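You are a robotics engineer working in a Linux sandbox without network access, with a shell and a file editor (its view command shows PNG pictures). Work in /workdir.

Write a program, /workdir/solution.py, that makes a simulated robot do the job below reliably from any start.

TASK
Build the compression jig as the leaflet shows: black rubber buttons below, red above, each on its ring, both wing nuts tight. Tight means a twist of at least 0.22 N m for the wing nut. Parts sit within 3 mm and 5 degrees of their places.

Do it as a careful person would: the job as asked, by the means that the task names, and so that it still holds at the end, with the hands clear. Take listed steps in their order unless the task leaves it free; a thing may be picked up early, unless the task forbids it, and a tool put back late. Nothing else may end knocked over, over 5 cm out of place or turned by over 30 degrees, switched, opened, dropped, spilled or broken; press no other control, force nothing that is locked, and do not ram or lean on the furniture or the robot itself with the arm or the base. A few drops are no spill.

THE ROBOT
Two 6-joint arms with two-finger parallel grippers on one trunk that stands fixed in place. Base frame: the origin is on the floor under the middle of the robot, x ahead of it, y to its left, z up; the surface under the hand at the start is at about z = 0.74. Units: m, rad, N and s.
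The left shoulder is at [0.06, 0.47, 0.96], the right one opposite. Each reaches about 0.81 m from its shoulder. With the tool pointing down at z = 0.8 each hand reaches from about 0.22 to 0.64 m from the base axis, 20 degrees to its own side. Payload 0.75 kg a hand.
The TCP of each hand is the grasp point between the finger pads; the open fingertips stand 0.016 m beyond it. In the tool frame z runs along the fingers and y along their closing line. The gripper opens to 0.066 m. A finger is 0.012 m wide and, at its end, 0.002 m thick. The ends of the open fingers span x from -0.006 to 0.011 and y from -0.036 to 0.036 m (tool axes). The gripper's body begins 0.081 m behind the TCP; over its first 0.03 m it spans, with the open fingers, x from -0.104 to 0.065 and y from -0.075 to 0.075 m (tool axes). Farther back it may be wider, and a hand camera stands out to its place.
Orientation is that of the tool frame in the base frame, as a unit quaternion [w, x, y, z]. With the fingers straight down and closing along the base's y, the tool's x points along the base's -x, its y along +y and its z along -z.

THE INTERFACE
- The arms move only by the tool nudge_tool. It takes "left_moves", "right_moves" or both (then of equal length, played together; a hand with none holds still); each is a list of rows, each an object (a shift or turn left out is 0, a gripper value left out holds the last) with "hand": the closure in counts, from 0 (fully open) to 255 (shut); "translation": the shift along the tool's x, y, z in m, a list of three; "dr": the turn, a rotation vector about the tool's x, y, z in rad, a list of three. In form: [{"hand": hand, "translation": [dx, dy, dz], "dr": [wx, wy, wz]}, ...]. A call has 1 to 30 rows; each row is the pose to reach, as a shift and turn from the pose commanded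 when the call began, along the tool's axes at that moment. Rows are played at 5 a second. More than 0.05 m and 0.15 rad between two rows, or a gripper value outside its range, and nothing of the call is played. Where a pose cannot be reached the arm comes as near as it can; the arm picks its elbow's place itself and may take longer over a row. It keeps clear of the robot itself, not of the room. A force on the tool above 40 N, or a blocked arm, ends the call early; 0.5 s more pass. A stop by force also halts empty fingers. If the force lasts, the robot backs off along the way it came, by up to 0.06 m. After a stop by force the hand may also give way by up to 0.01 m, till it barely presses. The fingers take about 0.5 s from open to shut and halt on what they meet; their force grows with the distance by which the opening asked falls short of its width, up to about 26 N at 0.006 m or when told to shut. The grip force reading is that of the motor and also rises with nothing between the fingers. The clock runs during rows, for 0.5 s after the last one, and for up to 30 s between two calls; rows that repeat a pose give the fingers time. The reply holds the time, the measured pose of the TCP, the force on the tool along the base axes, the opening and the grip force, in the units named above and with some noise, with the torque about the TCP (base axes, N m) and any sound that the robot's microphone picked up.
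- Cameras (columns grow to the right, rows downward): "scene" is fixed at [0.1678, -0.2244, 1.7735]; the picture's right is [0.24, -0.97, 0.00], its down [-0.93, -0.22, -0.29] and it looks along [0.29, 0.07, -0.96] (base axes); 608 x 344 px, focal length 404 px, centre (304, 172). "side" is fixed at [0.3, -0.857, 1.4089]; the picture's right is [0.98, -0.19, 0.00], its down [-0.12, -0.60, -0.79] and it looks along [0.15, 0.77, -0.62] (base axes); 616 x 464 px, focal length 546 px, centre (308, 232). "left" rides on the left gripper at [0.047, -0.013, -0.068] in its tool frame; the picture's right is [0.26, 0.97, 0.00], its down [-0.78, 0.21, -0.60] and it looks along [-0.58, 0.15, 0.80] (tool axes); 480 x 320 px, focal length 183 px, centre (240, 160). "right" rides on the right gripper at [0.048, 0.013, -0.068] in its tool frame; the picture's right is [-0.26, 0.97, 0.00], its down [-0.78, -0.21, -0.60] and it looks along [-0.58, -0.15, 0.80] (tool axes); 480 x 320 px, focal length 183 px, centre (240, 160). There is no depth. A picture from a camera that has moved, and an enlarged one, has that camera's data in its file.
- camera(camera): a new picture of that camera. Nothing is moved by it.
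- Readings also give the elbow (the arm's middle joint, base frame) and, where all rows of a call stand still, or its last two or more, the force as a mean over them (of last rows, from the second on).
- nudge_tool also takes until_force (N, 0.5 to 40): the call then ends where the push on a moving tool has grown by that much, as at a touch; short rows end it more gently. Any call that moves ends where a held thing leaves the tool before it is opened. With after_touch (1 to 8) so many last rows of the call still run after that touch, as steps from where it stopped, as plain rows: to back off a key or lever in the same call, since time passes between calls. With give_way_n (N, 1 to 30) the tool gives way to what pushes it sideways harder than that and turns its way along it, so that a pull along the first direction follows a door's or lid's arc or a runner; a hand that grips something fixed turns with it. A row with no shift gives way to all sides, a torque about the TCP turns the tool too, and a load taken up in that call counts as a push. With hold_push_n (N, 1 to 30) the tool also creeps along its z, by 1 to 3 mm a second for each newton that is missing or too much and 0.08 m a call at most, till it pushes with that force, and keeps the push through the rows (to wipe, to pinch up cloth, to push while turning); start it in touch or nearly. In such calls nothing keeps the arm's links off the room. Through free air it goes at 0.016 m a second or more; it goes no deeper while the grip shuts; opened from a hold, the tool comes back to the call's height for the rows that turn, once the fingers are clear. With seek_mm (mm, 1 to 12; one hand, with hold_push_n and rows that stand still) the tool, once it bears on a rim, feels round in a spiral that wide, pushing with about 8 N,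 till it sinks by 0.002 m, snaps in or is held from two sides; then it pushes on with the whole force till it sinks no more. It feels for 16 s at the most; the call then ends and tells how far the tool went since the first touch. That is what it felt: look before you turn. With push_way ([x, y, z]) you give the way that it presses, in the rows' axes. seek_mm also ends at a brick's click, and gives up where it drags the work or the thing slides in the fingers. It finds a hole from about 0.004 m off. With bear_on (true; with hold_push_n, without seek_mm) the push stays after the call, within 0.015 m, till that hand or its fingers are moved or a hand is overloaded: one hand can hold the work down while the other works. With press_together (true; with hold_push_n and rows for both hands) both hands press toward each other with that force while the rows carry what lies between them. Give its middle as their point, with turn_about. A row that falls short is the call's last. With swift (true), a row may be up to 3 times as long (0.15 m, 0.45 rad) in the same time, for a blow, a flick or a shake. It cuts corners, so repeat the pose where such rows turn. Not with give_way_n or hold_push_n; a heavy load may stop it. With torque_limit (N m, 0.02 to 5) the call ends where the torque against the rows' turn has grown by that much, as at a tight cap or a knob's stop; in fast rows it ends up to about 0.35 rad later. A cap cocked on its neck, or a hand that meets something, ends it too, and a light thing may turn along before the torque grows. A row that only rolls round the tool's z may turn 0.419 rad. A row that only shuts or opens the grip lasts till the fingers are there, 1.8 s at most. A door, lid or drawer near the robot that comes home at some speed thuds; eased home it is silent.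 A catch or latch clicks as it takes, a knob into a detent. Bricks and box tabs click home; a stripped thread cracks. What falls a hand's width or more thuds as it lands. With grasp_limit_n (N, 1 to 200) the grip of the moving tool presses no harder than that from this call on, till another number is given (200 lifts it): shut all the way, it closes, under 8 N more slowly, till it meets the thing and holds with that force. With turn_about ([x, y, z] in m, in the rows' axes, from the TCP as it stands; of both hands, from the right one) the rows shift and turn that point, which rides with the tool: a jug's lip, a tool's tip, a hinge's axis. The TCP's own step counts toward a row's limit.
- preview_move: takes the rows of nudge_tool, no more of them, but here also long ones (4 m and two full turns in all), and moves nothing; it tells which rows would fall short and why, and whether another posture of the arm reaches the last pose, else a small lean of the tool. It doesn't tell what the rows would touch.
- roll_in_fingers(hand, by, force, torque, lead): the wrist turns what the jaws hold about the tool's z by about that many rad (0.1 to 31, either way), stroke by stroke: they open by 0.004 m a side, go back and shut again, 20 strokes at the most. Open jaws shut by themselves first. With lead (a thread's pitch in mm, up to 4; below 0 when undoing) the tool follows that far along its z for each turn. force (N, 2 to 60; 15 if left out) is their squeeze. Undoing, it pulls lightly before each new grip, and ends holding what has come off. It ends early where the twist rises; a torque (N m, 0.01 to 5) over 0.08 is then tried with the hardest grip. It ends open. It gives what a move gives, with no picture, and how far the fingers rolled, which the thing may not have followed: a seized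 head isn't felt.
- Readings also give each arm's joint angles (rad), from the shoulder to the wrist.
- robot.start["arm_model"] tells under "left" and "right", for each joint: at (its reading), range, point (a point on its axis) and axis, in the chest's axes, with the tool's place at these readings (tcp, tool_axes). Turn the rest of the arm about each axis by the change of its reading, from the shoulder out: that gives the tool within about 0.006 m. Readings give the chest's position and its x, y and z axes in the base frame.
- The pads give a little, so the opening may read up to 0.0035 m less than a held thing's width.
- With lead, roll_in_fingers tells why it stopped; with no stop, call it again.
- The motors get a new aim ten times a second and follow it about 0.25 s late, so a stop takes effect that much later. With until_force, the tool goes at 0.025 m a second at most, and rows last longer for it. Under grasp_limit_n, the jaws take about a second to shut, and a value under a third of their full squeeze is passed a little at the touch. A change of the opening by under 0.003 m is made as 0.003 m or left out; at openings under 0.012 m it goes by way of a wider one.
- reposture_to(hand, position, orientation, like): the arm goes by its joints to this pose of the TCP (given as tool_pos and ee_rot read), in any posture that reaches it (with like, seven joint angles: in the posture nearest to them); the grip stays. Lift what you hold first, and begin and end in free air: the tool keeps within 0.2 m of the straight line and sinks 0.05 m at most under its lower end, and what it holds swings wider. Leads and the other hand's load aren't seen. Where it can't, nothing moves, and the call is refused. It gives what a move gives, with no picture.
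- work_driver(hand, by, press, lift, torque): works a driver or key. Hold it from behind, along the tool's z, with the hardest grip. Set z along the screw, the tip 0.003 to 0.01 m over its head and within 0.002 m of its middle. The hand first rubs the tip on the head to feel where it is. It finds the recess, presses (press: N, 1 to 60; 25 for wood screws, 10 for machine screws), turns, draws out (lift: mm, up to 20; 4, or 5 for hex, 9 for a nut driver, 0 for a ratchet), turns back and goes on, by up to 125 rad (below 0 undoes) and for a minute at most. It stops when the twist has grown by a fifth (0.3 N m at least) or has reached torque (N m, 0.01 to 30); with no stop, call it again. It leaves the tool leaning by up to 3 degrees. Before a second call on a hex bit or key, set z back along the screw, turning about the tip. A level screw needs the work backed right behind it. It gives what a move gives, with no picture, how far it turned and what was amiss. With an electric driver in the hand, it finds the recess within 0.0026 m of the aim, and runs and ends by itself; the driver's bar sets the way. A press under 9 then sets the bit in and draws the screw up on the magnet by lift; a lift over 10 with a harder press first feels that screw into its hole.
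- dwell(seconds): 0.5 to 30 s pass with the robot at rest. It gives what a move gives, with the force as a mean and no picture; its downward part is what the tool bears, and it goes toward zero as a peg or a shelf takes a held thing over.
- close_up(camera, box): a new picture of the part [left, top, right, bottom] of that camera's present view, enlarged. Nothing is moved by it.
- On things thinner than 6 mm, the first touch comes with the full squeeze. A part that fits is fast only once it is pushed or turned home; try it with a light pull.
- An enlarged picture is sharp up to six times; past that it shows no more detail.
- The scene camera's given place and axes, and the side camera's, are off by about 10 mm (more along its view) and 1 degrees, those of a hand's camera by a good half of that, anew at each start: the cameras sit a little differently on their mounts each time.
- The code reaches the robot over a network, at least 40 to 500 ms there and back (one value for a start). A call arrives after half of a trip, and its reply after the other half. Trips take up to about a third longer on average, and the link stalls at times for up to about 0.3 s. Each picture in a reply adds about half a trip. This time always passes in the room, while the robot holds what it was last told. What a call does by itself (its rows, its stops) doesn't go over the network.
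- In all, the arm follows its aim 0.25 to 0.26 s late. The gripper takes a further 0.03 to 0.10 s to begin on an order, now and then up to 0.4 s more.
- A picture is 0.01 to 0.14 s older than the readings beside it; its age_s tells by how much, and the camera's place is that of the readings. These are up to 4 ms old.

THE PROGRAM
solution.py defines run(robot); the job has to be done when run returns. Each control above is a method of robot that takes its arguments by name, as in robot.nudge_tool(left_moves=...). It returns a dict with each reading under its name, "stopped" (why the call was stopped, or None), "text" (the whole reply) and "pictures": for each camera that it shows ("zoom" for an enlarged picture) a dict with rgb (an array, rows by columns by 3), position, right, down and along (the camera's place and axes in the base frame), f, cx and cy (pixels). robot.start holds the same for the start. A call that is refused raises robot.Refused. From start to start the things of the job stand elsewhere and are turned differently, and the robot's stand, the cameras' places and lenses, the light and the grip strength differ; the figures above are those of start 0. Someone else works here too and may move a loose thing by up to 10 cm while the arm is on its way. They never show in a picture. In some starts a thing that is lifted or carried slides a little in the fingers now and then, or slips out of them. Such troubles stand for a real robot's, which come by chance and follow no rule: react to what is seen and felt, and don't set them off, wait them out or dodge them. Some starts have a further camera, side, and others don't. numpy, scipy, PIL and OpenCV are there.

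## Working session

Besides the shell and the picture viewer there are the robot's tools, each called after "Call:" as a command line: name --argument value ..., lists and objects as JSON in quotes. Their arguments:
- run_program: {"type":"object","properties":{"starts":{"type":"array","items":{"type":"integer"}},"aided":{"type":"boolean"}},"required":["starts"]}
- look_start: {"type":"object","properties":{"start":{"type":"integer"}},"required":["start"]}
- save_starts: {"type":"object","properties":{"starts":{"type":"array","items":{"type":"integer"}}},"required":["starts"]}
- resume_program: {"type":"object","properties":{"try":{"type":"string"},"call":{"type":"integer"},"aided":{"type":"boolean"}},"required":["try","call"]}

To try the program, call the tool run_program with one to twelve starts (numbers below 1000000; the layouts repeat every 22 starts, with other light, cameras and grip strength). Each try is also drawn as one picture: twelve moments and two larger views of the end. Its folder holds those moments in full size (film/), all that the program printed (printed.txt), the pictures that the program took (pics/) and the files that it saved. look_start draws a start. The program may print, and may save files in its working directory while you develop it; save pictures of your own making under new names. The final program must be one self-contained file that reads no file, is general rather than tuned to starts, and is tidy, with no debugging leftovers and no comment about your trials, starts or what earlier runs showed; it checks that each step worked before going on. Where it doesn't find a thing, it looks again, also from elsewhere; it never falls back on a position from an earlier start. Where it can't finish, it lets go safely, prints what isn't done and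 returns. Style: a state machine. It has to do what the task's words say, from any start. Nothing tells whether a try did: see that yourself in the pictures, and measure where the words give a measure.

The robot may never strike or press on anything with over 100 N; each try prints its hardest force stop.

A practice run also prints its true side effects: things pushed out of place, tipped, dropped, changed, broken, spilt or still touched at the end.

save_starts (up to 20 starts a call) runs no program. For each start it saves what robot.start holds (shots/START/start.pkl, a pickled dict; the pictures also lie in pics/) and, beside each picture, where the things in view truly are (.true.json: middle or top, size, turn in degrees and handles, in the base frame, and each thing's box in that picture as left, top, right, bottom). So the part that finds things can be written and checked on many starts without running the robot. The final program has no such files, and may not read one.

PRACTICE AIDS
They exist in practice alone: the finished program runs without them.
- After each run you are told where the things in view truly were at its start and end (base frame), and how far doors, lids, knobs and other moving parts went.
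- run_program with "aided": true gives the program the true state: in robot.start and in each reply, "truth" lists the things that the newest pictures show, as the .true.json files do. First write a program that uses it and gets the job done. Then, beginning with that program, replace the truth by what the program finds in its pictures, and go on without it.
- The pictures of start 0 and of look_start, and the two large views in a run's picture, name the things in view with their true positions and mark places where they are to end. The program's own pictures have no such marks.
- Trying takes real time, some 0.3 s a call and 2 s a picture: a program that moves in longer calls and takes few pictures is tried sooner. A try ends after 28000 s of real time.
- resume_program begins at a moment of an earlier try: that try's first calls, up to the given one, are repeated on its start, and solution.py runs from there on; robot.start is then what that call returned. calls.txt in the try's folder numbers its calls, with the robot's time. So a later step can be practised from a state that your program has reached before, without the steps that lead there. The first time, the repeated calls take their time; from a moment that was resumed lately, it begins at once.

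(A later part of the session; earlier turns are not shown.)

View /workdir/pics/m.png

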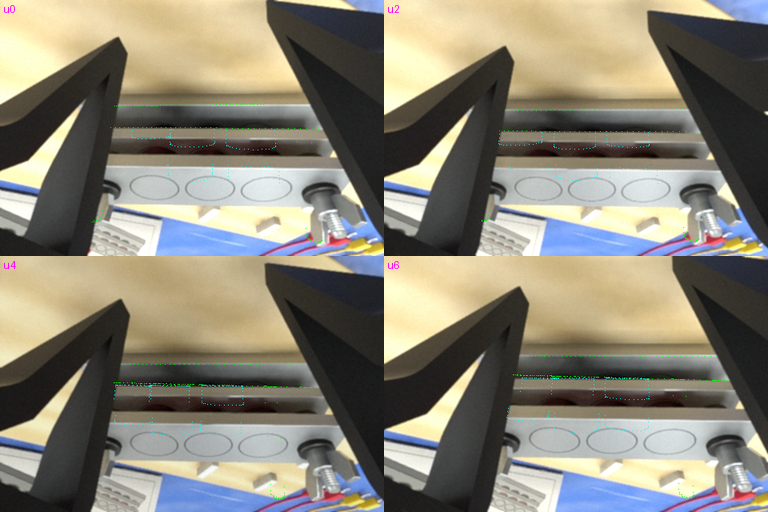

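```bash
cd /workdir && cat src/80_build.py
```

```text
# ---------------------------------------------------------------- the state machine

PLATE_MASS = 0.5
MOST_SETBACKS = 30
BUTTON_TOLERANCES = np.array([1.25, 1.45, 1.65, 1.9, 2.2]) * MM
SEARCH_SPOTS = [(x, y, 0) for x in (-0.1, 0.1) for y in (-0.3, -0.1, 0.1, 0.3)]
THREAD_START, NEARLY_DOWN, NUT_SEAT = 53 * MM, 47.2 * MM, 45 * MM
CLEAR_OF_WINGS, STROKE_START, STROKE_END, MOST_STROKES = 52 * MM, -PI / 2, PI / 2, 70
TIGHTENING_TORQUE, LEAST_TORQUE, TIGHTENING_ROUNDS = 0.40, 0.28, 2


class Builder:
    """The state machine. Each state does one step, checks it and returns the next state.

    survey -> calibrate -> choose;  choose -> drag | fetch | search | finish;  fetch -> deliver;
    deliver -> set_down | seat;  seat -> screw | inspect;  drag, set_down, screw, inspect -> choose.
    A setback in any state leads to recover and a new survey, and too many of them to give_up.
    """

    def __init__(self, robot):
        self.robot, self.bench = robot, Bench(robot)
        self.arms = [Arm(robot, side) for side in ("left", "right")]
        self.chance = np.random.default_rng(0)
        self.parked, self.calibrated, self.tight = set(), False, []
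        self.route = self.wanted = self.load = self.planned = self.rest = self.pull = self.worker = None
        self.failed_holds, self.corrected = [], []
        self.setbacks = self.drags = self.repeats = self.searches = self.strokes = 0

    def run(self):
        state = self.survey
        while state:
            try:
                state = state()
            except (Setback, self.robot.Refused) as setback:
                print(f"setback in {state.__name__}: {setback}")
                self.setbacks += 1
                state = self.recover if self.setbacks <= MOST_SETBACKS else self.give_up

    def note(self, trouble):
        """Counts a step that has to be repeated; too many of them for one part are a setback."""
        self.repeats += 1
        if self.repeats % 8 == 0:
            raise Setback(trouble)

    # moving about

    def cloud(self, arm, opening=None):
        carried = [self.load.points()] if self.load and self.load.arm is arm else []
        fingers = [finger_points(arm.width), finger_points(opening or arm.width)]
        return np.vstack(fingers + [body_points(arm.side)] + carried)

    def travel(self, arm, goal, opening=None):
        """Takes a hand to a pose over the bench, with the other one out of the way."""
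        for other in self.arms:
            if other is not arm:
                self.park(other)
        self.parked.discard(arm)
        self.fly(arm, goal, opening)

    def fly(self, arm, goal, opening=None):
        relief = self.bench.relief() if self.bench.base else Relief([Thing("beam", pose())])
        speed = dict(pace=0.022, turn=0.11) if self.load and self.load.arm is arm else dict(pace=0.035, turn=0.22)
        margin = (22 if self.calibrated else 50) * MM
        arm.travel(goal, relief, self.cloud(arm, opening), margin, opening=opening, **speed)

    def park(self, arm):
        if arm not in self.parked:
            side = -arm.chain.sign
            park = pose([0.22, 0.66 * side, 0.95], spin(2, 50 * DEG * side) @ DOWN)
            if self.load and self.load.arm is arm:
                park[:3, :3] = spin(2, arm.chain.sign * (arm.chain.inverse(park)[0] - arm.q[0])) @ arm.tool[:3, :3]
            self.fly(arm, park)
            self.parked.add(arm)

    def park_both(self):
        for arm in self.arms:
            self.park(arm)

    def nearest_arm(self, place):
        return min(self.arms, key=lambda arm: norm(arm.chain.shoulder - place))

    def rise(self, arm, by, **options):
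        goal = shifted(arm.tool, UP * by)
        arm.go(arm.limited(arm.line(goal)), **options)

    def let_go(self, rise):
        """Opens the fingers just clear of the load and draws them up."""
        arm, grip = self.load.arm, self.load.grip
        self.load, arm.payload = None, 0.0
        arm.play([arm.aim_for(arm.read)] * 3, max(grip.opening, arm.width + 6 * MM))
        self.rise(arm, rise, pace=0.014)

    # looking

    def obstructions(self, arm, tool):
        """What may hide the base from a hand: the parts on it and the hand's load."""
        carried = [(self.load.shape, tool @ self.load.held)] if self.load and self.load.arm is arm else []
        return [(thing.shape, thing.pose) for thing in self.bench.jig()] + carried

    def lookouts(self, arm, tool, opening, seats=()):
        """Poses near this one, and turned like it, from which the base and some seats are seen; the best first."""
        base, view, fingers = self.bench.base, View(arm.wide, pose()), finger_shapes(opening)[1]
        sideways = (0, -55, 55, -90, 90) if self.load and self.load.kind == "plate" else (0, -45, 45)
        shifts = np.array([(x, y, z) for x in range(-80, 81, 40) for y in sideways for z in (0, 30)]) * MM
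        tools = shifted(np.tile(tool, (len(shifts), 1, 1)), shifts @ base.pose[:3, :3].T)
        clear = self.bench.relief().clearance(carry(tools, self.cloud(arm, opening)), coarse=True) > 8 * MM
        ranked = []
        for k in np.flatnonzero(arm.reaches(arm.chain.inverse(tools)) & clear):
            view.camera, view.blockers = tools[k] @ arm.mount, [(fingers, tools[k])]
            others = self.obstructions(arm, tools[k])
            points = view.outline(base.shape, base.pose, others, gap=0)[0]
            stud_tops = len(set(np.sign(points[points[:, 2] > (STUD_TOP - 2) * MM, 0])))
            extent = np.ptp(points[:, 0]) if len(points) else 0
            shares = [view.share_seen(seat.shape, base.pose @ seat.pose, others) for seat in seats]
            ranked.append((len(points) / 250 + 0.15 * stud_tops + 3 * extent - 2.5 * norm(shifts[k])
                           + 1.5 * min(shares, default=0), k))
        return [tools[k] for _, k in sorted(ranked, reverse=True)] or [tool]

    def sight_base(self, arm, moved=0.0):
        """The pose of the base as this hand sees it; moved is how far it may have gone since it was last seen."""
        base, others = self.bench.base, self.obstructions(arm, arm.tool)
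        view = arm.look(carry(base.pose, UP * 20 * MM), 0.1)
        fit = best_fit(view, base.shape, [base.pose], 5 * MM, [1.5 * MM] * 3 + [0.25 * DEG] * 3, others, base.pose,
                       (6, 4, 3, 2, 2), tries=1, level=True)
        if moved or fit.trust < 0.7:
            reach = max(moved, 10 * MM)
            guesses = [twisted(base.pose, np.r_[0, 0, 0, 0, 0, k * reach / 0.4]) for k in sorted(range(-5, 6), key=abs)]
            spread = [6 * MM, 6 * MM, 1.5 * MM, 0.4 * DEG, 0.4 * DEG, 0.1]
            wider = best_fit(view, base.shape, guesses, reach, spread, others)
            fit = wider if moved or wider.evidence > fit.evidence + 0.1 * fit.count else fit
        if fit.trust < 0.5 or abs(fit.pose[2, 3] - BASE_TOP) > 7 * MM:
            raise Setback("the base is not where it was")
        base.pose = on_board(fit.pose)
        return fit.pose

    def sight_loose(self, arm, thing, again):
        """Updates the pose of a loose part from the hand camera, which may have seen it before.

        Returns how sure that pose is: nothing if the part is not there.
        """
        large = thing.kind == "plate"
        view = arm.look(thing.place, thing.shape.radius + 16 * MM)
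        others = [(t.shape, t.pose) for t in [self.bench.base] + self.bench.jig() + self.bench.loose
                  if t is not thing and norm(t.place - thing.place) < 0.2]
        others += [] if large else self.bench.see_rim(view, thing.place, others)
        ground, reaches = self.bench.ground(), (10, 6, 4, 3, 2)
        found = [locate(view, thing.kind, thing.place, (20 if large else 14) * MM, ground, others, reaches)]
        _, fit = found[0]
        if fit and norm(fit.pose[:3, 3] - thing.place) > 3 * MM:
            found.append(locate(view, thing.kind, fit.pose[:3, 3], 6 * MM, ground, others, reaches))
        if again:
            spread = [2 * MM, 2 * MM, MM, 0.06, 0.06, 0.06]
            fit = best_fit(view, thing.shape, [thing.pose], 6 * MM, spread, others, thing.pose, tries=2, level=True)
            found.append((fit.trust + 0.12 - discolouring(view, thing.kind, fit.pose, others), fit))
        _, fit = max(found, key=lambda entry: entry[0])
        fit = fit and fit.shaken()
        if not fit or fit.trust - discolouring(view, thing.kind, fit.pose, others) < 0.55:
            return 0.0
        corners, ray = carry(fit.pose, thing.shape.corners), fit.pose[:3, 3] - view.eye
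        sunk = np.clip(np.quantile(ground.under(corners) - corners[:, 2], 0.9) - MM, 0, 4 * MM)
        thing.pose = shifted(fit.pose, sunk * ray / ray[2] * (thing.kind == "nut"))
        return fit.trust * min(view.share_seen(thing.shape, fit.pose, others) + 0.4 + large, 1)

    def sight_seated(self, arm, base, seat):
        """The part that is on or near a seat, or None if none is to be seen there."""
        view = arm.look(carry(base, seat.place), seat.shape.radius + 10 * MM)
        others = [(s.shape, base @ s.pose) for s in self.bench.built if s is not seat] + [(SHAPES["base"], base)]
        guesses = [base @ seat.pose @ pose(R=R) for R in (headings(12, 180) if seat.kind == "nut" else [np.eye(3)])]
        spread = [4 * MM, 4 * MM, (0.3 if seat.kind in BUTTONS else 1.5) * MM, DEG, DEG, 0.2]
        fit = best_fit(view, seat.shape, guesses, (7 if seat.kind in BUTTONS else 2) * MM, spread, others, level=True)
        return Thing(seat.kind, fit.pose) if fit.trust > 0.55 else None

    def sight_stack(self, arm, base, seat):
        """The pose of the base, told from the top plate that hides it; it may have turned with the nut on this seat."""
        plate, stud = [s for s in self.bench.built if s.kind == "plate"][-1], pose(seat.place)
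        view = arm.look(carry(base, seat.place * [0.6, 1, 0.8]), 70 * MM)
        guesses = [base @ stud @ pose(R=R) @ inv(stud) @ plate.pose for R in spin(2, np.arange(0, -19, -3) * DEG)]
        others = [(s.shape, base @ s.pose) for s in self.bench.built if s.kind in ("washer", "nut")]
        spread = [3 * MM, 3 * MM, 1.5 * MM, 0.3 * DEG, 0.3 * DEG, 0.1]
        fit = best_fit(view, plate.shape, guesses, 8 * MM, spread, others, tries=4, level=True)
        if fit.trust < 0.5:
            raise Setback("the stack is not where it was")
        base = fit.pose @ inv(plate.pose)
        self.bench.base.pose = on_board(base)
        return base

    def sight_nut(self, arm, base, seat):
        """The pose of a nut on its stud; its seat is updated with the height and turn that are seen."""
        guess = base @ seat.pose
        view = arm.look(guess[:3, 3], 28 * MM)
        turns = np.r_[0, -12, 12, -24, 24, 40:141:15] * DEG
        guesses = [guess @ pose(UP * rise * MM, R) for rise in (0, -4, -8) for R in spin(2, turns)]
        fit = best_fit(view, seat.shape, guesses, 4 * MM, [2 * MM, 2 * MM, 3 * MM, DEG, DEG, 0.3],
                       [(SHAPES["base"], base)], reaches=(10, 6, 4, 3, 2))
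        if fit.trust < 0.45:
            raise Setback("the nut is not to be seen on its stud")
        turn = spin(2, yaw_of(inv(base) @ fit.pose))
        nut = pose(fit.pose[:3, 3], base[:3, :3] @ turn)
        stud = max((Fit([(view, SHAPES["stud"], [(seat.shape, nut)])], nut @ pose(UP * rise * MM),
                        [0.2 * MM, 0.2 * MM, MM, 1e-3, 1e-3, 1e-3], reaches=(3, 2, 2)) for rise in np.arange(1.5, 14)),
                   key=lambda fit: fit.trust)
        height = STUD_TOP * MM - (inv(nut) @ stud.pose)[2, 3] if stud.trust > 0.65 else (inv(base) @ nut)[2, 3]
        seat.pose = pose([*seat.place[:2], height], turn)
        return nut

    def slack_nuts(self):
        """The nuts that are still to be tightened in this round."""
        rounds = len(self.tight) // 2
        return [seat for seat in self.bench.built
                if seat.kind == "nut" and self.tight.count(seat) == rounds < TIGHTENING_ROUNDS]

    # states

    def survey(self):
        self.park_both()
        self.bench.survey(self.load)
        if not self.calibrated:
            return self.calibrate
        if not self.load:
            return self.choose
        goal = self.route.goal if self.route.goal is None else self.bench.base.pose @ self.bench.open_seats()[0].pose
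        self.route = Route(self.arms, self.bench, self.load.kind, goal, self.chance)
        return self.deliver

    def calibrate(self):
        calibration = Calibration(self.arms, self.bench.base.pose)
        for arm in self.arms:
            tried, mounted = [], False
            while len(calibration.readings(arm)) < 6:
                if len(tried) == 12:
                    raise Setback(f"the {arm.side} hand does not see the base")
                self.travel(arm, calibration.next_view(arm, self.bench.relief(), tried))
                tried.append(arm.q)
                mounted = mounted or fit_mount(arm)
                if mounted:
                    calibration.add_view(arm)
                    self.bench.register(calibration.base)
        self.calibrated = True
        return self.choose

    def choose(self):
        """Decides what comes next: sliding the base within reach, clearing its way, or the next part."""
        seats = self.bench.open_seats()
        if not seats and self.slack_nuts():
            return self.screw
        if not seats:
            return self.finish
        site = Site(self.arms, self.bench)
        if site.shortfall(site.start) > (8 * MM if self.bench.built or self.drags > 4 else 0) and self.drags < 9:
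            return self.plan_drag(site)
        kind, goal = seats[0].kind, self.bench.base.pose @ seats[0].pose
        strays = [thing for thing in self.bench.loose if thing.corners[:, 2].min() > BASE_TOP - 3 * MM
                  and Site.gaps(site.start, np.r_[thing.place[:2], 0][None])[0] == 0]
        if strays:
            self.wanted = [min(strays, key=lambda thing: norm(thing.place - goal[:3, 3]))]
            goal = goal if self.wanted[0].kind == kind else None
        else:
            self.wanted = [thing for thing in self.bench.loose if thing.kind == kind]
        if not self.wanted:
            return self.search
        self.route = Route(self.arms, self.bench, self.wanted[0].kind, goal, self.chance, ignore=self.wanted)
        return self.fetch

    def plan_drag(self, site):
        for ends, shifts, states in site.plans(self.chance):
            hold = site.stud_hold(self.arms, ends[0], shifts[0])
            self.wanted = site.in_the_way(states)[:1]
            if self.wanted:
                self.route = Route(self.arms, self.bench, self.wanted[0].kind, None, self.chance,
                                   [Thing("base", base_at(state)) for state in states])
                if np.isfinite(self.route.pick(self.wanted[0])[0]):
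                    return self.fetch
            elif hold:
                self.pull = (*hold, ends[0], shifts[0])
                return self.drag
        self.drags += 1
        raise Setback("no way is found to slide the base within reach")

    def drag(self):
        """Takes the base by a stud and slides it over the board."""
        arm, tool, end, shift = self.pull
        base, stud = self.bench.base, [end * STUD_X * MM, 0, 0]
        self.drags += 1
        expected = carry(base.pose, stud)
        self.travel(arm, shifted(tool, UP * 75 * MM), STUD_GRIP.opening)
        self.sight_base(arm)
        tool = shifted(tool, carry(base.pose, stud) - expected)
        arm.settle(shifted(tool, UP * 75 * MM), within=2.5 * MM, height=6 * MM)
        arm.move(tool, pace=0.014)
        arm.settle(tool, within=1.5 * MM, height=3 * MM)
        if not 3 * MM < arm.shut(STUD_GRIP.force) < 12 * MM:
            raise Setback("the stud is not between the fingers")
        start = arm.tool
        goal = shifted(start, np.r_[shift + 5 * MM * unit(shift), 0])
        arm.follow(arm.limited(arm.line(goal)), pace=0.006, free=False)
        arm.play([arm.aim_for(arm.read)] * 2)
        arm.grip(STUD_GRIP.opening)
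        state = state_of(base.pose)
        base.pose = base_at(dragged(state, end, (arm.tool - start)[:2, 3], Site.TRAILS[0]))
        self.rise(arm, 75 * MM, pace=0.014)
        self.sight_base(arm, 40 * MM)
        return self.choose

    def fetch(self):
        """Looks at a wanted part from close by, and from elsewhere if that leaves doubt, and picks it up."""
        seen, sure, vantages = None, 1.0, 0
        for _ in range(8):
            plans = [(*self.route.pick(thing, self.failed_holds, seen), thing) for thing in self.wanted]
            cost, arm, grip, tool, thing = min(plans, key=lambda plan: plan[0])
            if np.isfinite(cost) and sure and (vantages or sure > 0.7 and lean_of(tool) < 37 * DEG):
                step = difference(hover(tool), arm.tool)
                if seen is arm and norm(step[:3]) < 20 * MM and norm(step[3:]) < 22 * DEG:
                    break
                self.travel(arm, hover(tool), grip.opening)
            elif vantages < 1 + bool(seen):
                arm, vantages = arm or self.nearest_arm(thing.place), vantages + 1
                views = viewpoints(arm, thing.place, self.bench.relief(), 25 * MM)
                if not len(views):
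                    raise Setback(f"the {thing.kind} is out of reach")
                self.travel(arm, views[self.chance.integers(min(len(views), 10 * vantages))], FULL_OPENING)
            else:
                self.bench.decoys.append(thing.place.copy())
                raise Setback(f"the {thing.kind} " + ("cannot be gripped as it lies" if sure else "is not there"))
            sure, self.wanted = self.sight_loose(arm, thing, seen is not None), [thing]
            seen = arm if sure else seen
        else:
            raise Setback(f"no way is found to pick up the {thing.kind}")
        self.failed_holds.append(tool)
        self.take(arm, grip, tool, thing)
        self.failed_holds.pop()
        return self.deliver

    def take(self, arm, grip, tool, thing):
        over = thing.corners[:, 2].max() + 4 * MM - carry(tool, grip.fingers)[:, 2].min()
        arm.move(shifted(tool, UP * over), pace=0.014, opening=grip.opening)
        arm.settle(shifted(tool, UP * over), within=1.2 * MM, height=3 * MM)
        low = shifted(tool, -UP * grip.press)
        arm.move(low, pace=0.006, free=False)
        arm.settle(low, within=1.3 * MM, height=1.0 * MM + grip.press / 2, tries=2, free=False)
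        if arm.miss(tool, FINGERTIP)[2] > 1.5 * MM - grip.press / 2:
            arm.nudge(shifted(low, -UP * MM), FINGERTIP, SHORT_REACH, free=False)
        if arm.miss(tool, FINGERTIP)[2] > 3.5 * MM:
            raise Setback(f"the fingers do not get down to the {thing.kind}")
        arm.shut(grip.force)
        load = Load(arm, grip, thing)
        if not load.is_held():
            raise Setback(f"the fingers have missed the {thing.kind}")
        self.load, arm.payload = load, PLATE_MASS * (thing.kind == "plate")
        self.bench.loose.remove(thing)
        self.rise(arm, 35 * MM, pace=0.01)
        load.sight()

    def deliver(self):
        """Decides whether the load goes to its seat, or down on the board to be gripped anew."""
        load = self.load
        self.planned, self.rest = self.route.put(load.arm, load.grip, load.held, load.doubts < 3)
        return self.seat if self.rest is None else self.set_down

    def set_down(self):
        load, arm = self.load, self.load.arm
        self.travel(arm, shifted(self.planned, UP * 30 * MM))
        load.sight()
        part = self.planned @ load.held
        lowest = min(carry(part, load.shape.corners)[:, 2].min(), carry(self.planned, load.grip.fingers)[:, 2].min())
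        tool = shifted(self.planned, np.r_[(self.rest - part)[:2, 3], BOARD_TOP - lowest])
        arm.move(shifted(tool, UP * 6 * MM), pace=0.012)
        arm.move(shifted(tool, -UP * MM), pace=0.003, free=False)
        if arm.miss(tool, FINGERTIP)[2] > 1.5 * MM:
            arm.nudge(shifted(tool, -UP * MM), FINGERTIP, SHORT_REACH, free=False)
        thing = Thing(load.kind, pose([*load.pose[:2, 3], self.rest[2, 3]], self.rest[:3, :3]))
        self.bench.loose.append(thing)
        self.let_go(HOVER)
        self.note(f"the {thing.kind} does not come to lie as it should")
        if self.route.goal is None:
            return self.choose
        self.wanted = [thing]
        return self.fetch

    def seat(self):
        """Brings the load over its seat, and sets it on its ring or slips it down its stud."""
        load, arm, seat = self.load, self.load.arm, self.bench.open_seats()[0]
        clear = 12 * MM if seat.kind in BUTTONS else STUD_TOP * MM - seat.corners[:, 2].min()
        self.travel(arm, self.lookouts(arm, shifted(self.planned, UP * (clear + 22 * MM)), arm.width)[0])
        seen = load.sight(self.bench.base)
        seating = Seating(load, self.sight_base(arm), seat, self.planned)
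        if not seen or norm(difference(seating.tool(0), self.planned)[3:]) > 12 * DEG:
            load.doubts += 1
            return self.deliver
        if norm(seating.miss()[:2]) > 8 * MM:
            self.travel(arm, seating.tool(clear + 12 * MM))
        if seat.kind in BUTTONS:
            seating.set_on_ring()
        else:
            seating.slip_on(clear)
            seating.slide_down((THREAD_START - NUT_SEAT) * (seat.kind == "nut"))
        if seat.kind == "nut":
            seat.pose = pose(seat.place + UP * seating.miss()[2], spin(2, yaw_of(inv(seating.base) @ load.pose)))
        self.let_go(max(BASE_TOP + (STUD_TOP + 14) * MM - carry(arm.tool, FINGERTIP)[2], 35 * MM))
        self.bench.built.append(seat)
        self.worker = arm
        return self.inspect

    def inspect(self):
        """Checks the part that was set last, and its neighbours if it is a button; strays count as loose again.

        Buttons may shift under the plates, so they have to start nearer to their rings than the task asks.
        """
        arm, bench, last = self.worker, self.bench, self.bench.built[-1]
        unseen = [seat for seat in bench.built if seat.kind == last.kind] if last.kind in BUTTONS else [last]
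        tried = []
        while unseen and len(tried) < 3:
            lookouts = self.lookouts(arm, arm.tool, FULL_OPENING, unseen)
            tried.append(next((T for T in lookouts if all(norm(T - t) > 35 * MM for t in tried)), lookouts[0]))
            self.travel(arm, tried[-1], FULL_OPENING)
            base = self.sight_base(arm)
            for seat, thing in [(seat, self.sight_seated(arm, base, seat)) for seat in unseen]:
                if thing:
                    unseen.remove(seat)
                    off = norm((carry(inv(base), thing.place) - seat.place)[:2])
                    if seat.kind in BUTTONS and off > BUTTON_TOLERANCES.take(self.corrected.count(seat), mode="clip"):
                        self.corrected.append(seat)
                        bench.built.remove(seat)
                        bench.loose.append(thing)
        if unseen:
            bench.built = [seat for seat in bench.built if seat not in unseen]
            raise Setback(f"the {last.kind} is not to be seen on its seat")
        if last not in bench.built and self.corrected.count(last) > len(BUTTON_TOLERANCES):
            raise Setback(f"the {last.kind} button does not stay on its ring")
        self.repeats = 0
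        return self.choose

    def screw(self):
        """Turns the higher nut by half turns. Near their seats the two take turns, so that the plates stay level."""
        seat, *others = sorted(self.slack_nuts(), key=lambda seat: -seat.place[2])
        hub, base = GRIPS["nut"][0], self.bench.base.pose

        def hold(arm, nut):
            """The grip on the hub from which the wrist has half a turn before it."""
            tools = hub.candidates(nut[None], np.zeros(1))[0]
            return tools[abs(arm.chain.sign * arm.chain.inverse(tools)[:, 5] - STROKE_START).argmin()]

        arm = self.nearest_arm(carry(base, seat.place))
        self.travel(arm, shifted(hold(arm, base @ seat.pose), UP * 32 * MM), CLEAR_OF_WINGS)
        base = self.sight_stack(arm, base, seat)
        nut = self.sight_nut(arm, base, seat)
        arm.move(hold(arm, nut), pace=0.008)
        while self.strokes < MOST_STROKES:
            self.strokes += 1
            nut = self.sight_nut(arm, base, seat)
            base = shifted(base, nut[:3, 3] - carry(base, seat.place))
            height = seat.corners[:, 2].min()
            arm.settle(hold(arm, nut), within=0.8 * MM, height=1.2 * MM, tries=3)
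            if not -5 * MM < arm.shut(hub.force) - hub.width < 3 * MM:
                raise Setback("the hub of the nut is not between the fingers")
            arm.nudge(shifted(arm.tool, -UP * 0.8 * MM), FINGERTIP, SHORT_REACH, free=False)
            start = arm.tool
            step = PI if height > NEARLY_DOWN else 6 * DEG if seat in self.tight else 18 * DEG
            tight, base = self.stroke(arm, step, base, seat)
            turned = (yaw_of(start) - yaw_of(arm.tool)) % (2 * PI)
            seat.pose = seat.pose @ pose(-UP * THREAD_PITCH * turned / (2 * PI), spin(2, -turned))
            arm.play([arm.aim_for(arm.read)] * 3, CLEAR_OF_WINGS)
            if tight or height < NEARLY_DOWN and any(other.place[2] > seat.place[2] for other in others):
                self.rise(arm, 35 * MM, pace=0.014)
                if tight and height > NUT_SEAT + 3 * MM:
                    raise Setback("the nut jams before it is down")
                self.tight += [seat] * tight
                return self.choose
            arm.roll(arm.chain.sign * (arm.chain.inverse(hold(arm, base @ seat.pose))[5] - arm.q[5]))
        return self.give_up

    def stroke(self, arm, step, base, seat):
        """Turns the held nut step by step, in small steps once it resists.

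        Returns whether it has come tight, and the pose of the base, which turns along under too much twist.
        """
        twists, strained, heading, tight = [0.0] * 5, 0, yaw_of(base), False
        while not tight and STROKE_END - arm.chain.sign * arm.q[5] > 3 * DEG:
            resisting = max(twists[-3:]) > 0.12
            arm.roll(3 * DEG if resisting else min(step, STROKE_END - arm.chain.sign * arm.q[5]))
            twists.append(arm.reading("wrist_torque")[2] - np.median(arm.free_twists))
            if not resisting and twists[-1] < 0.12:
                arm.free_twists.append(arm.reading("wrist_torque")[2])
            tight = np.mean(twists[-3:]) > TIGHTENING_TORQUE
            strained += twists[-1] > 0.15
            if tight or strained == 4:
                strained, base = 0, self.sight_stack(arm, base, seat)
                if not tight and wrap(heading - yaw_of(base)) > 5 * DEG:
                    if np.mean(twists[-4:]) < LEAST_TORQUE:
                        raise Setback("the base turns before the nut is tight")
                    tight = True
        return bool(tight), base

    def search(self):
        """Looks over the board with a hand camera, a few places at a time, for a part that has not been found."""
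        kind, views = self.bench.open_seats()[0].kind, []
        spots = [self.bench.base.place, *carry(self.bench.board.pose, SEARCH_SPOTS)]
        for _ in range(3):
            spot = spots[self.searches % len(spots)]
            self.searches += 1
            arm = self.nearest_arm(spot)
            for tool in viewpoints(arm, spot, self.bench.relief(), 30 * MM)[:1]:
                self.travel(arm, tool, FULL_OPENING)
                views.append(arm.look(spot, 0.3))
        self.park_both()
        self.bench.survey(None, views)
        if not any(thing.kind == kind for thing in self.bench.loose):
            raise Setback(f"a {kind} is not to be found")
        return self.choose

    def recover(self):
        """Gets both hands clear, keeping a load that is still held."""
        if self.load and not self.load.is_held():
            self.load.arm.payload, self.load = 0.0, None
        for arm in self.arms:
            if arm not in self.parked:
                if not (self.load and self.load.arm is arm):
                    arm.grip(max(arm.opening, arm.width + 10 * MM))
                self.rise(arm, np.clip(0.87 - arm.tool[2, 3], 5 * MM, 90 * MM), pace=0.012)
        return self.survey

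    def finish(self):
        self.park_both()
        print("the jig is built and both wing nuts are tight")

    def give_up(self):
        """Puts down what is held, gets the hands clear and tells what is left undone."""
        for step in (self.recover, self.unload, self.recover, self.park_both):
            try:
                step()
            except (Setback, self.robot.Refused) as setback:
                print(f"setback in giving up: {setback}")
        undone = [f"set a {seat.kind}" for seat in self.bench.open_seats()]
        print("not done:", ", ".join(undone + ["tighten a nut"] * (2 - len(set(self.tight)))))

    def unload(self):
        if self.load:
            self.route = Route(self.arms, self.bench, self.load.kind, None, self.chance)
            self.deliver()()


def run(robot):
    Builder(robot).run()
```

```bash
cd /workdir && cat src/20_arm.py src/40_parts.py; ls runs | tail -30
```

```text
# ---------------------------------------------------------------- the arms

UPPER_ARM, ELBOW_BEND, FOREARM, HAND_LENGTH = 0.30585, 0.19596, 0.300, 0.19975
LEAST_BEND = 0.16
FLANGE = spin(1, PI / 2)
DOWN = np.diag([-1.0, 1.0, -1.0])
JOINT_LOW = np.array([-2.9, -1.7, 0.12, -2.9, 0.20, -2.95])
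JOINT_HIGH = np.array([2.9, 1.21, 2.9, 2.9, 2.10, 2.95])
WRIST, SHORT_REACH = [3, 4, 5], [1, 3, 4, 5]
FULL_OPENING = 0.066
FINGERTIP = np.array([3.4, 0, 15.05]) * MM
NOMINAL_MOUNT = {
    "left": pose([47.6 * MM, -12.6 * MM, -68.5 * MM],
                 proper([[.2563, -.7759, -.5765], [.9666, .2059, .1526], [0, -.5963, .8027]])),
    "right": pose([47.4 * MM, 12.7 * MM, -67.4 * MM],
                  proper([[-.2563, -.7757, -.5767], [.9666, -.2056, -.1530], [0, -.5967, .8025]]))}


class Chain:
    """Kinematics of one arm; joint vectors and poses may be stacks."""

    def __init__(self, side):
        self.sign = 1 if side == "right" else -1
        self.shoulder = np.array([0.06, -0.47 * self.sign, 0.96])

    def links(self, q):
        """Elbow, wrist centre and tool pose."""
        q, s = np.asarray(q, float), self.sign
        heading = spin(2, s * q[..., 0])
        elbow = self.shoulder + UPPER_ARM * (heading @ spin(1, q[..., 1] + ELBOW_BEND))[..., 2]
        forearm = heading @ spin(1, q[..., 1] + q[..., 2] - PI / 2)
        wrist = elbow + FOREARM * forearm[..., 0]
        R = forearm @ spin(0, s * q[..., 3]) @ spin(1, q[..., 4]) @ spin(0, s * q[..., 5]) @ FLANGE
        return elbow, wrist, pose(wrist + HAND_LENGTH * R[..., 2], R)

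    def forward(self, q):
        return self.links(q)[2]

    def inverse(self, T):
        """Joints for a tool pose, elbow up; for a pose out of reach, those that come nearest."""
        s = self.sign
        w = T[..., :3, 3] - HAND_LENGTH * T[..., :3, 2] - self.shoulder
        d = norm(w, axis=-1)
        heading = np.arctan2(w[..., 1], w[..., 0])
        rise = np.arcsin(w[..., 2] / d)
        d = np.minimum(d, (UPPER_ARM + FOREARM) * np.cos(LEAST_BEND / 2 - 0.005))
        upper = np.arccos(np.clip((UPPER_ARM ** 2 + d * d - FOREARM ** 2) / (2 * UPPER_ARM * d), -1, 1))
        lower = np.arccos(np.clip((FOREARM ** 2 + d * d - UPPER_ARM ** 2) / (2 * FOREARM * d), -1, 1))
        lift, pitch = PI / 2 - rise - upper - ELBOW_BEND, lower - rise
        M = np.swapaxes(spin(2, heading) @ spin(1, pitch), -1, -2) @ T[..., :3, :3] @ FLANGE.T
        return np.stack([s * heading, lift, pitch + PI / 2 - lift,
                         s * np.arctan2(M[..., 1, 0], -M[..., 2, 0]),
                         np.arccos(np.clip(M[..., 0, 0], -1, 1)),
                         s * np.arctan2(M[..., 0, 1], M[..., 0, 2])], -1)

    def weight_torques(self, q, payload):
        """Roughly the torque (N m) that gravity puts on each joint."""
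        elbow, wrist, tool = self.links(q + np.vstack([np.zeros(6), 1e-5 * np.eye(6)]))
        hand = tool[:, 2] @ [-0.01, 0, -0.12, 1]
        energy = 9.81 * (0.85 * elbow[:, 2] + 0.44 * wrist[:, 2] + 0.72 * hand + payload * tool[:, 2, 3])
        return (energy[0] - energy[1:]) / 1e-5


class Slack:
    """Learns how far each soft joint rests from its aim: offset, sag under load and friction."""

    def __init__(self):
        self.state = np.array([[0, 0, 6], [0, 2.6, 15], [0, 3.8, 7.5], [0, 24, 3], [0, 14, 2], [0, 0, 3]]) * 1e-3
        spread = np.array([[2, 0, 3], [3, 1, 5], [3, 1, 3], [3, 20, 2], [3, 20, 2], [3, 0, 2]]) * 1e-3
        self.covariance = np.array([np.diag(s ** 2) for s in spread])

    @staticmethod
    def terms(torques, way):
        return np.c_[np.ones(6), torques, -way]

    def lag(self, torques, way):
        return (self.state * self.terms(torques, way)).sum(1)

    def learn(self, torques, way, lag, joints, drift):
        for j, h in zip(np.flatnonzero(joints), self.terms(torques, way)[joints]):
            P = self.covariance[j] + np.diag([drift ** 2, 1e-9, 1e-8])
            gain = P @ h / (h @ P @ h + 0.002 ** 2)
            self.state[j] += gain * np.clip(lag[j] - h @ self.state[j], -0.012, 0.012)
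            self.covariance[j] = P - np.outer(gain, h @ P)


class Arm:
    """One arm. Its public poses and joints are true ones: readings plus calibrated offsets."""

    def __init__(self, robot, side):
        self.robot, self.side, self.chain, self.slack = robot, side, Chain(side), Slack()
        self.offsets = np.zeros(6)
        self.mount = NOMINAL_MOUNT[side].copy()
        self.opening, self.payload, self.free_twists = FULL_OPENING, 0.0, [0.15]
        self.wide = robot.camera(camera=side)["pictures"][side]
        self.take(robot.start)
        self.aim = self.read.copy()
        self.aim_known = False

    # readings

    def take(self, reply):
        """Fuses the coarse joint readings with the finer reading of the tool's place."""
        self.reply = reply
        w, x, y, z = self.reading("ee_rot")
        tool = pose(self.reading("tool_pos"), Rotation.from_quat([x, y, z, w]).as_matrix())
        joints = self.reading("joint angles")[[0, 1, 3, 4, 5, 6]]
        weights = np.array([5, 5, 5, 1, 1, 1])
        miss, J = jacobian(lambda q: difference(self.chain.forward(q), tool) * weights, joints)
        self.read = joints - np.linalg.solve(J.T @ J + np.eye(6), J.T @ miss)

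    def reading(self, name):
        return np.array(self.reply[f"{self.side}_{name}"], float)

    @property
    def q(self):
        return self.read + self.offsets

    @property
    def tool(self):
        return self.chain.forward(self.q)

    @property
    def width(self):
        return float(self.reading("grip_width"))

    def reaches(self, q, margin=0.0):
        read = q - self.offsets
        stretched = q[..., 2] < ELBOW_BEND + LEAST_BEND + margin
        return ((read > JOINT_LOW) & (read < JOINT_HIGH)).all(-1) & ~stretched

    # motion

    def play(self, aims, opening=None, **options):
        """Sends joint aims as rows; returns why the robot stopped early, if it did."""
        if opening is not None:
            self.opening = float(np.clip(opening, 0, FULL_OPENING))
        counts = int(round(255 * (1 - self.opening / FULL_OPENING)))
        for first in range(0, len(aims), 30):
            batch = np.array(aims[first:first + 30])
            steps = inv(self.chain.forward(self.aim)) @ self.chain.forward(batch)
            rows = [{"translation": S[:3, 3].tolist(), "dr": rot_log(S[:3, :3]).tolist(), "hand": counts}
                    for S in steps]
            self.take(self.robot.nudge_tool(**{f"{self.side}_moves": rows}, **options))
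            self.aim = batch[-1]
            if self.reply["stopped"]:
                self.aim, self.aim_known = self.read.copy(), False
                return self.reply["stopped"]
        return None

    def aim_for(self, read, way=np.zeros(6)):
        """The aim under which the joints come to these readings when they move that way."""
        return read - self.slack.lag(self.chain.weight_torques(read, self.payload), way)

    def spaced(self, waypoints, pace, turn):
        """Joint rows from here through the waypoints, eased at both ends."""
        knots = np.vstack([self.q, waypoints])
        dense = np.vstack([np.linspace(a, b, 8, endpoint=False) for a, b in zip(knots, knots[1:])] + [knots[-1]])
        tools = self.chain.forward(dense)
        shifts = norm(np.diff(tools[:, :3, 3], axis=0), axis=1)
        turns = norm(rot_log(np.swapaxes(tools[:-1, :3, :3], 1, 2) @ tools[1:, :3, :3]), axis=1)
        length = np.r_[0, np.cumsum(np.maximum(shifts / pace, turns / turn) + 1e-9)]
        count = int(length[-1] + 0.6) + 1
        steps = np.ones(count)
        steps[-1] = 0.4
        marks = np.cumsum(steps) / steps.sum() * length[-1]
        return np.array([np.interp(marks, length, dense[:, j]) for j in range(6)]).T

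    def follow(self, waypoints, pace=0.03, turn=0.11, opening=None, free=True, relax=True, **options):
        """Moves through joint waypoints, leading each joint by its sag and friction."""
        start = self.read
        path = self.spaced(waypoints, pace, turn) - self.offsets
        way, aims = np.zeros(6), []
        for before, after in zip(np.vstack([start, path]), path):
            way = np.where(abs(after - before) > 1e-4, np.sign(after - before), way)
            if not aims:
                aims.append(self.aim_for(before, 0.7 * way))
            aims.append(self.aim_for(after, way))
        push = aims[-1]
        aims.append(push)
        if relax:
            aims.append(self.aim_for(path[-1]))
        known = self.aim_known
        if turn > 0.12:
            options["swift"] = True
        stopped = self.play(self.bridged(aims, turn + 0.03), opening, **options)
        blocked = (self.tool - self.chain.forward(path[-1] + self.offsets))[2, 3] > 5 * MM and self.tool[2, 3] < 0.84
        if free and not stopped and not blocked:
            last = path[-1] - np.vstack([start, path])[max(len(path) - 3, 0)]
            moved = (last * way > 0.002) & ((self.read - start) * way > 0.001) | (last * way > 0.01)
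            if known:
                drift = 0.0004 + 0.002 * min(norm(self.read - start), 1)
                self.slack.learn(self.chain.weight_torques(path[-1], self.payload), way, self.read - push, moved, drift)
            else:
                self.aim = self.aim + (self.read - path[-1]) * moved
        return stopped

    def bridged(self, aims, turn):
        """The aims, with rows added wherever a step would be too long for the robot."""
        rows, before = [], self.aim
        for aim in aims:
            step = difference(self.chain.forward(aim), self.chain.forward(before))
            count = int(max(norm(step[:3]) / 0.046, norm(step[3:]) / turn)) + 1
            rows += list(np.linspace(before, aim, count + 1)[1:])
            before = aim
        return rows

    def line(self, goal, start=None):
        """Joint waypoints for a straight move of the tool."""
        start = self.tool if start is None else start
        step = difference(goal, start)
        count = int(max(norm(step[:3]) / 0.02, norm(step[3:]) / 0.2)) + 1
        return self.chain.inverse(np.array([twisted(start, step * k / count) for k in range(1, count + 1)]))

    def move(self, goal, **options):
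        path = self.line(goal)
        if norm(difference(self.chain.forward(self.limited(path[-1])), goal)[:3]) > 12 * MM:
            raise Setback(f"the {self.side} arm cannot reach its goal")
        self.go(self.limited(path), **options)

    def limited(self, q):
        """The joints q, unwound to the side where the arm is now and kept within their ranges."""
        path = np.unwrap(np.vstack([self.q, q]), axis=0)[1:].reshape(np.shape(q))
        return np.clip(path - self.offsets, JOINT_LOW - 0.08, JOINT_HIGH + 0.08 * (np.arange(6) != 1)) + self.offsets

    def go(self, waypoints, **options):
        """Like follow, for moves that nothing should stop."""
        stopped = self.follow(waypoints, **options)
        if stopped:
            raise Setback(f"the {self.side} arm was stopped: {stopped}")

    def travel(self, goal, relief, cloud, margin, **options):
        """Goes along a line in joint space, raised so that a cloud of points on the hand clears the relief."""
        if not self.aim_known:
            self.repose(self.q)
        end = self.chain.inverse(goal)
        line = np.linspace(self.q, end, int(abs(end - self.q).max() / 0.03) + 3)
        tools = self.chain.forward(line)
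        points = carry(tools, cloud)
        clear = relief.clearance(points, coarse=True)
        near_ends = [max(clear[k], 4 * MM) + norm(points - points[k], axis=-1).max(1) / 3 for k in (0, -1)]
        lift = np.maximum(np.minimum(margin, np.minimum(*near_ends)) - clear, 0)
        way = np.r_[0, np.cumsum(norm(np.diff(points, axis=0), axis=-1).max(1))]
        lift = (lift - np.maximum(abs(way - way[:, None]) - 25 * MM, 0)).max(1)
        lift = np.minimum(np.maximum.accumulate(lift), np.maximum.accumulate(lift[::-1])[::-1])
        raised = line + wrap(self.chain.inverse(shifted(tools, lift[:, None] * UP)) - line)
        self.go(self.limited(np.vstack([raised, end])), **options)

    def repose(self, q):
        """Goes to the joints q by the robot's own move, after which the aim is known exactly."""
        aim = self.aim_for(q - self.offsets)
        T = self.chain.forward(aim)
        x, y, z, w = Rotation.from_matrix(T[:3, :3]).as_quat().tolist()
        self.take(self.robot.reposture_to(hand=self.side, position=T[:3, 3].tolist(), orientation=[w, x, y, z],
                                          like=np.insert(aim, 2, 0).tolist()))
        self.aim, self.aim_known = aim, not self.reply["stopped"]

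    def miss(self, goal, point, q=None):
        """How far a point of the tool is from where the goal puts it, and the turn that is left."""
        tool = self.chain.forward(self.q if q is None else q)
        return difference(tool @ pose(point), goal @ pose(point))

    def nudge(self, goal, point, joints, **options):
        """A small move with few joints: the sticky ones stay, at the price of a little lean."""
        weights = np.array([1, 1, 0.3, 0.004, 0.004, 0.07])
        q, chosen = self.q.copy(), np.eye(6)[joints]
        for _ in range(2):
            miss, J = jacobian(lambda x: self.miss(goal, point, q + x @ chosen) * weights, np.zeros(len(joints)))
            q -= np.linalg.solve(J.T @ J + 1e-7 * np.eye(len(joints)), J.T @ miss) @ chosen
        self.go([self.limited(q)], **options)

    def settle(self, goal, point=FINGERTIP, within=0.5 * MM, height=1.5 * MM, tries=6, **options):
        """Brings a point of the tool to where the goal puts it; the wrist does the last bit."""
        for _ in range(tries):
            miss = self.miss(goal, point)
            if norm(miss[:2]) > 3 * MM or norm(miss[3:5]) > 1.5 * DEG:
                self.move(goal, **options)
            elif abs(miss[2]) > height:
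                self.nudge(goal, point, SHORT_REACH, **options)
            elif norm(miss[:2]) > within or abs(miss[5]) > within / 0.1:
                self.nudge(shifted(goal, UP * miss[2]), point, WRIST, **options)
            else:
                break

    def roll(self, angle):
        """Turns the hand clockwise, seen from behind, with the last joint alone."""
        angles = np.linspace(0, self.chain.sign * angle, int(abs(angle) / 0.33) + 2)[1:]
        stopped = self.play(self.aim + np.outer(angles, np.eye(6)[5]), swift=True)
        if stopped:
            raise Setback(f"the {self.side} hand was stopped: {stopped}")

    def grip(self, opening, rows=3, **options):
        self.play([self.aim] * rows, opening, **options)
        return self.width

    def shut(self, force):
        """Shuts the fingers with this force, and returns their opening once they have come to rest."""
        width = self.grip(0, 1, grasp_limit_n=force)
        for _ in range(4):
            if width - self.grip(0, 1) < 0.4 * MM:
                break
            width = self.width
        return self.width

    # pictures

    def look(self, point, radius, tool=None):
        """A picture from the hand camera, enlarged round a ball, in the frame where the tool has this pose."""
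        tool = self.tool if tool is None else tool
        box = zoom_box(self.wide, carry(inv(tool @ self.mount), point), radius)
        picture = self.robot.close_up(camera=self.side, box=box)["pictures"]["zoom"]
        return View(picture, tool @ self.mount, [(finger_shapes(self.width)[1], tool)])


# ---------------------------------------------------------------- the parts (sizes in mm)

TABLE, BOARD_TOP = 0.740, 0.752
BASE_TOP = BOARD_TOP + 12 * MM
STUD_X, STUD_TOP, RING_X = 70, 65, 36
STUDS, RINGS = (-STUD_X, STUD_X), (-RING_X, 0, RING_X)
THREAD_PITCH = 1.25 * MM
WING = np.array([[6, -8.7], [14.7, -6], [20, 1], [18.9, 8.5], [12.3, 8.5], [6.2, -1]])
BOARD_HALF = np.array([160, 350]) * MM
BEAM_FRONT, PEG_HEIGHT = 0.195, 8 * MM


def wing(side):
    return Block(*[np.c_[side * WING[:, 0], [y] * 6, WING[:, 1]] for y in (-1.85, 1.85)])


SHAPES = {
    "base": Shape([Block.box(189, 69.5, -11.9, 0)] + [Drum(3.95, 0, STUD_TOP - 1.1, x) for x in STUDS],
                  [((x, 0, 0), 15.6, 1) for x in RINGS] + [((x, 0, STUD_TOP), 3, 0) for x in STUDS]),
    "stud": Shape([Drum(3.95, -12, -1.1)], [((0, 0, 0), 3, 0)]),
    "plate": Shape([Block.box(169.3, 49.5, -4, 4)],
                   [((x, 0, 4), 15.6, 1) for x in RINGS] + [((x, 0, 4), 4.7, 0) for x in STUDS]),
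    "spacer": Shape([Drum(10.9, -4.8, 4.8, bore=4.9)]),
    "washer": Shape([Drum(11.5, -2, 2, bore=4.4)]),
    "black": Shape([Drum(14.4, -6, 6)]),
    "red": Shape([Drum(14.4, -6, 6)]),
    "nut": Shape([Drum(8, -10, 0, bore=4.4), wing(1), wing(-1)]),
    "board": Shape([Block.box(*2 * BOARD_HALF / MM, -12, 0)]),
    "rim": Shape([Block.box(2, 160, -12, 0.7, middle=-0.7)]),
    "risers": Shape([Block.box(160, 44, -10, 0)]),
    "peg": Shape([Drum(9, -PEG_HEIGHT / MM, 0)]),
    "leaflet": Shape([Block.box(140 - x, 440, 0, 2.3 * x + 9, middle=70 + x / 2) for x in range(0, 124, 4)]),
    "beam": Shape([Block.box(2 * BEAM_FRONT / MM, 1220, 0, 850)])}
BOARD_RIM = Shape([], lines=SHAPES["board"].solids[0].lines[4:8])
RIM_LINES = [Shape([], lines=[np.array([[0, -60, z], [0, 60, z]]) * MM for z in levels]) for levels in ((0,), (0, -12))]
STANDS = {"plate": "risers", "washer": "peg"}

# The leaflet's steps: the part, where along the base it goes, and how high its underside then is.
LAYERS = (("spacer", STUDS, 0), ("black", RINGS, 0), ("plate", (0,), 12.5),
          ("spacer", STUDS, 20.5), ("red", RINGS, 20.5), ("plate", (0,), 33),
          ("washer", STUDS, 41), ("nut", STUDS, 45))
BUTTONS = ("black", "red")


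class Thing:
    """Something on the bench, or, with its pose given in the base's frame, a seat of the jig."""

    def __init__(self, kind, T):
        self.kind, self.shape, self.pose = kind, SHAPES[kind], T

    @property
    def place(self):
        return self.pose[:3, 3]

    @property
    def corners(self):
        return carry(self.pose, self.shape.corners)


def laid(kind, R, place, level):
    """The pose with the orientation R in which a part touches a level surface at this place."""
    return pose([place[0], place[1], level - (SHAPES[kind].corners @ R[2]).min()], R)


def leaflet_seats():
    return [Thing(kind, laid(kind, np.eye(3), (x * MM, 0), level * MM)) for kind, row, level in LAYERS for x in row]


class Relief:
    """Height maps of some things, a millimetre to the cell: a fine one, and a coarse one with wide margins."""

    CORNER, SIZE = np.array([-0.1, -0.9]), np.array([1200, 1800])

    def __init__(self, things):
        self.fine, self.coarse = np.full((2, *self.SIZE), TABLE, np.float32)
        solids = [carry(thing.pose, solid.corners) for thing in things for solid in thing.shape.solids]
        for corners in sorted(solids, key=lambda corners: corners[:, 2].max()):
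            hull = cv2.convexHull(self.cells(corners)[:, ::-1].astype(np.int32))
            for heights, margin in ((self.fine, 1), (self.coarse, 8)):
                cv2.fillConvexPoly(heights, hull, corners[:, 2].max())
                cv2.polylines(heights, [hull], True, corners[:, 2].max(), 2 * margin)

    def cells(self, points):
        return np.clip(((points[..., :2] - self.CORNER) / MM + 0.5).astype(int), 0, self.SIZE - 1)

    def under(self, points, coarse=False):
        cells = self.cells(points)
        return (self.coarse if coarse else self.fine)[cells[..., 0], cells[..., 1]].astype(float)

    def clearance(self, points, coarse=False):
        return (points[..., 2] - self.under(points, coarse)).min(-1)
030_start40
030_start41
030_start46
030_start59
030_start62
030_start63
031_start15
031_start19
031_start37
031_start41
031_start59
031_start63
031_start81
031_start85
032_start111
032_start112
032_start114
032_start115
032_start118
032_start120
032_start121
032_start125
032_start128
032_start129
032_start130
032_start131
033_start131
034_start131
035_start131
036_start131
```

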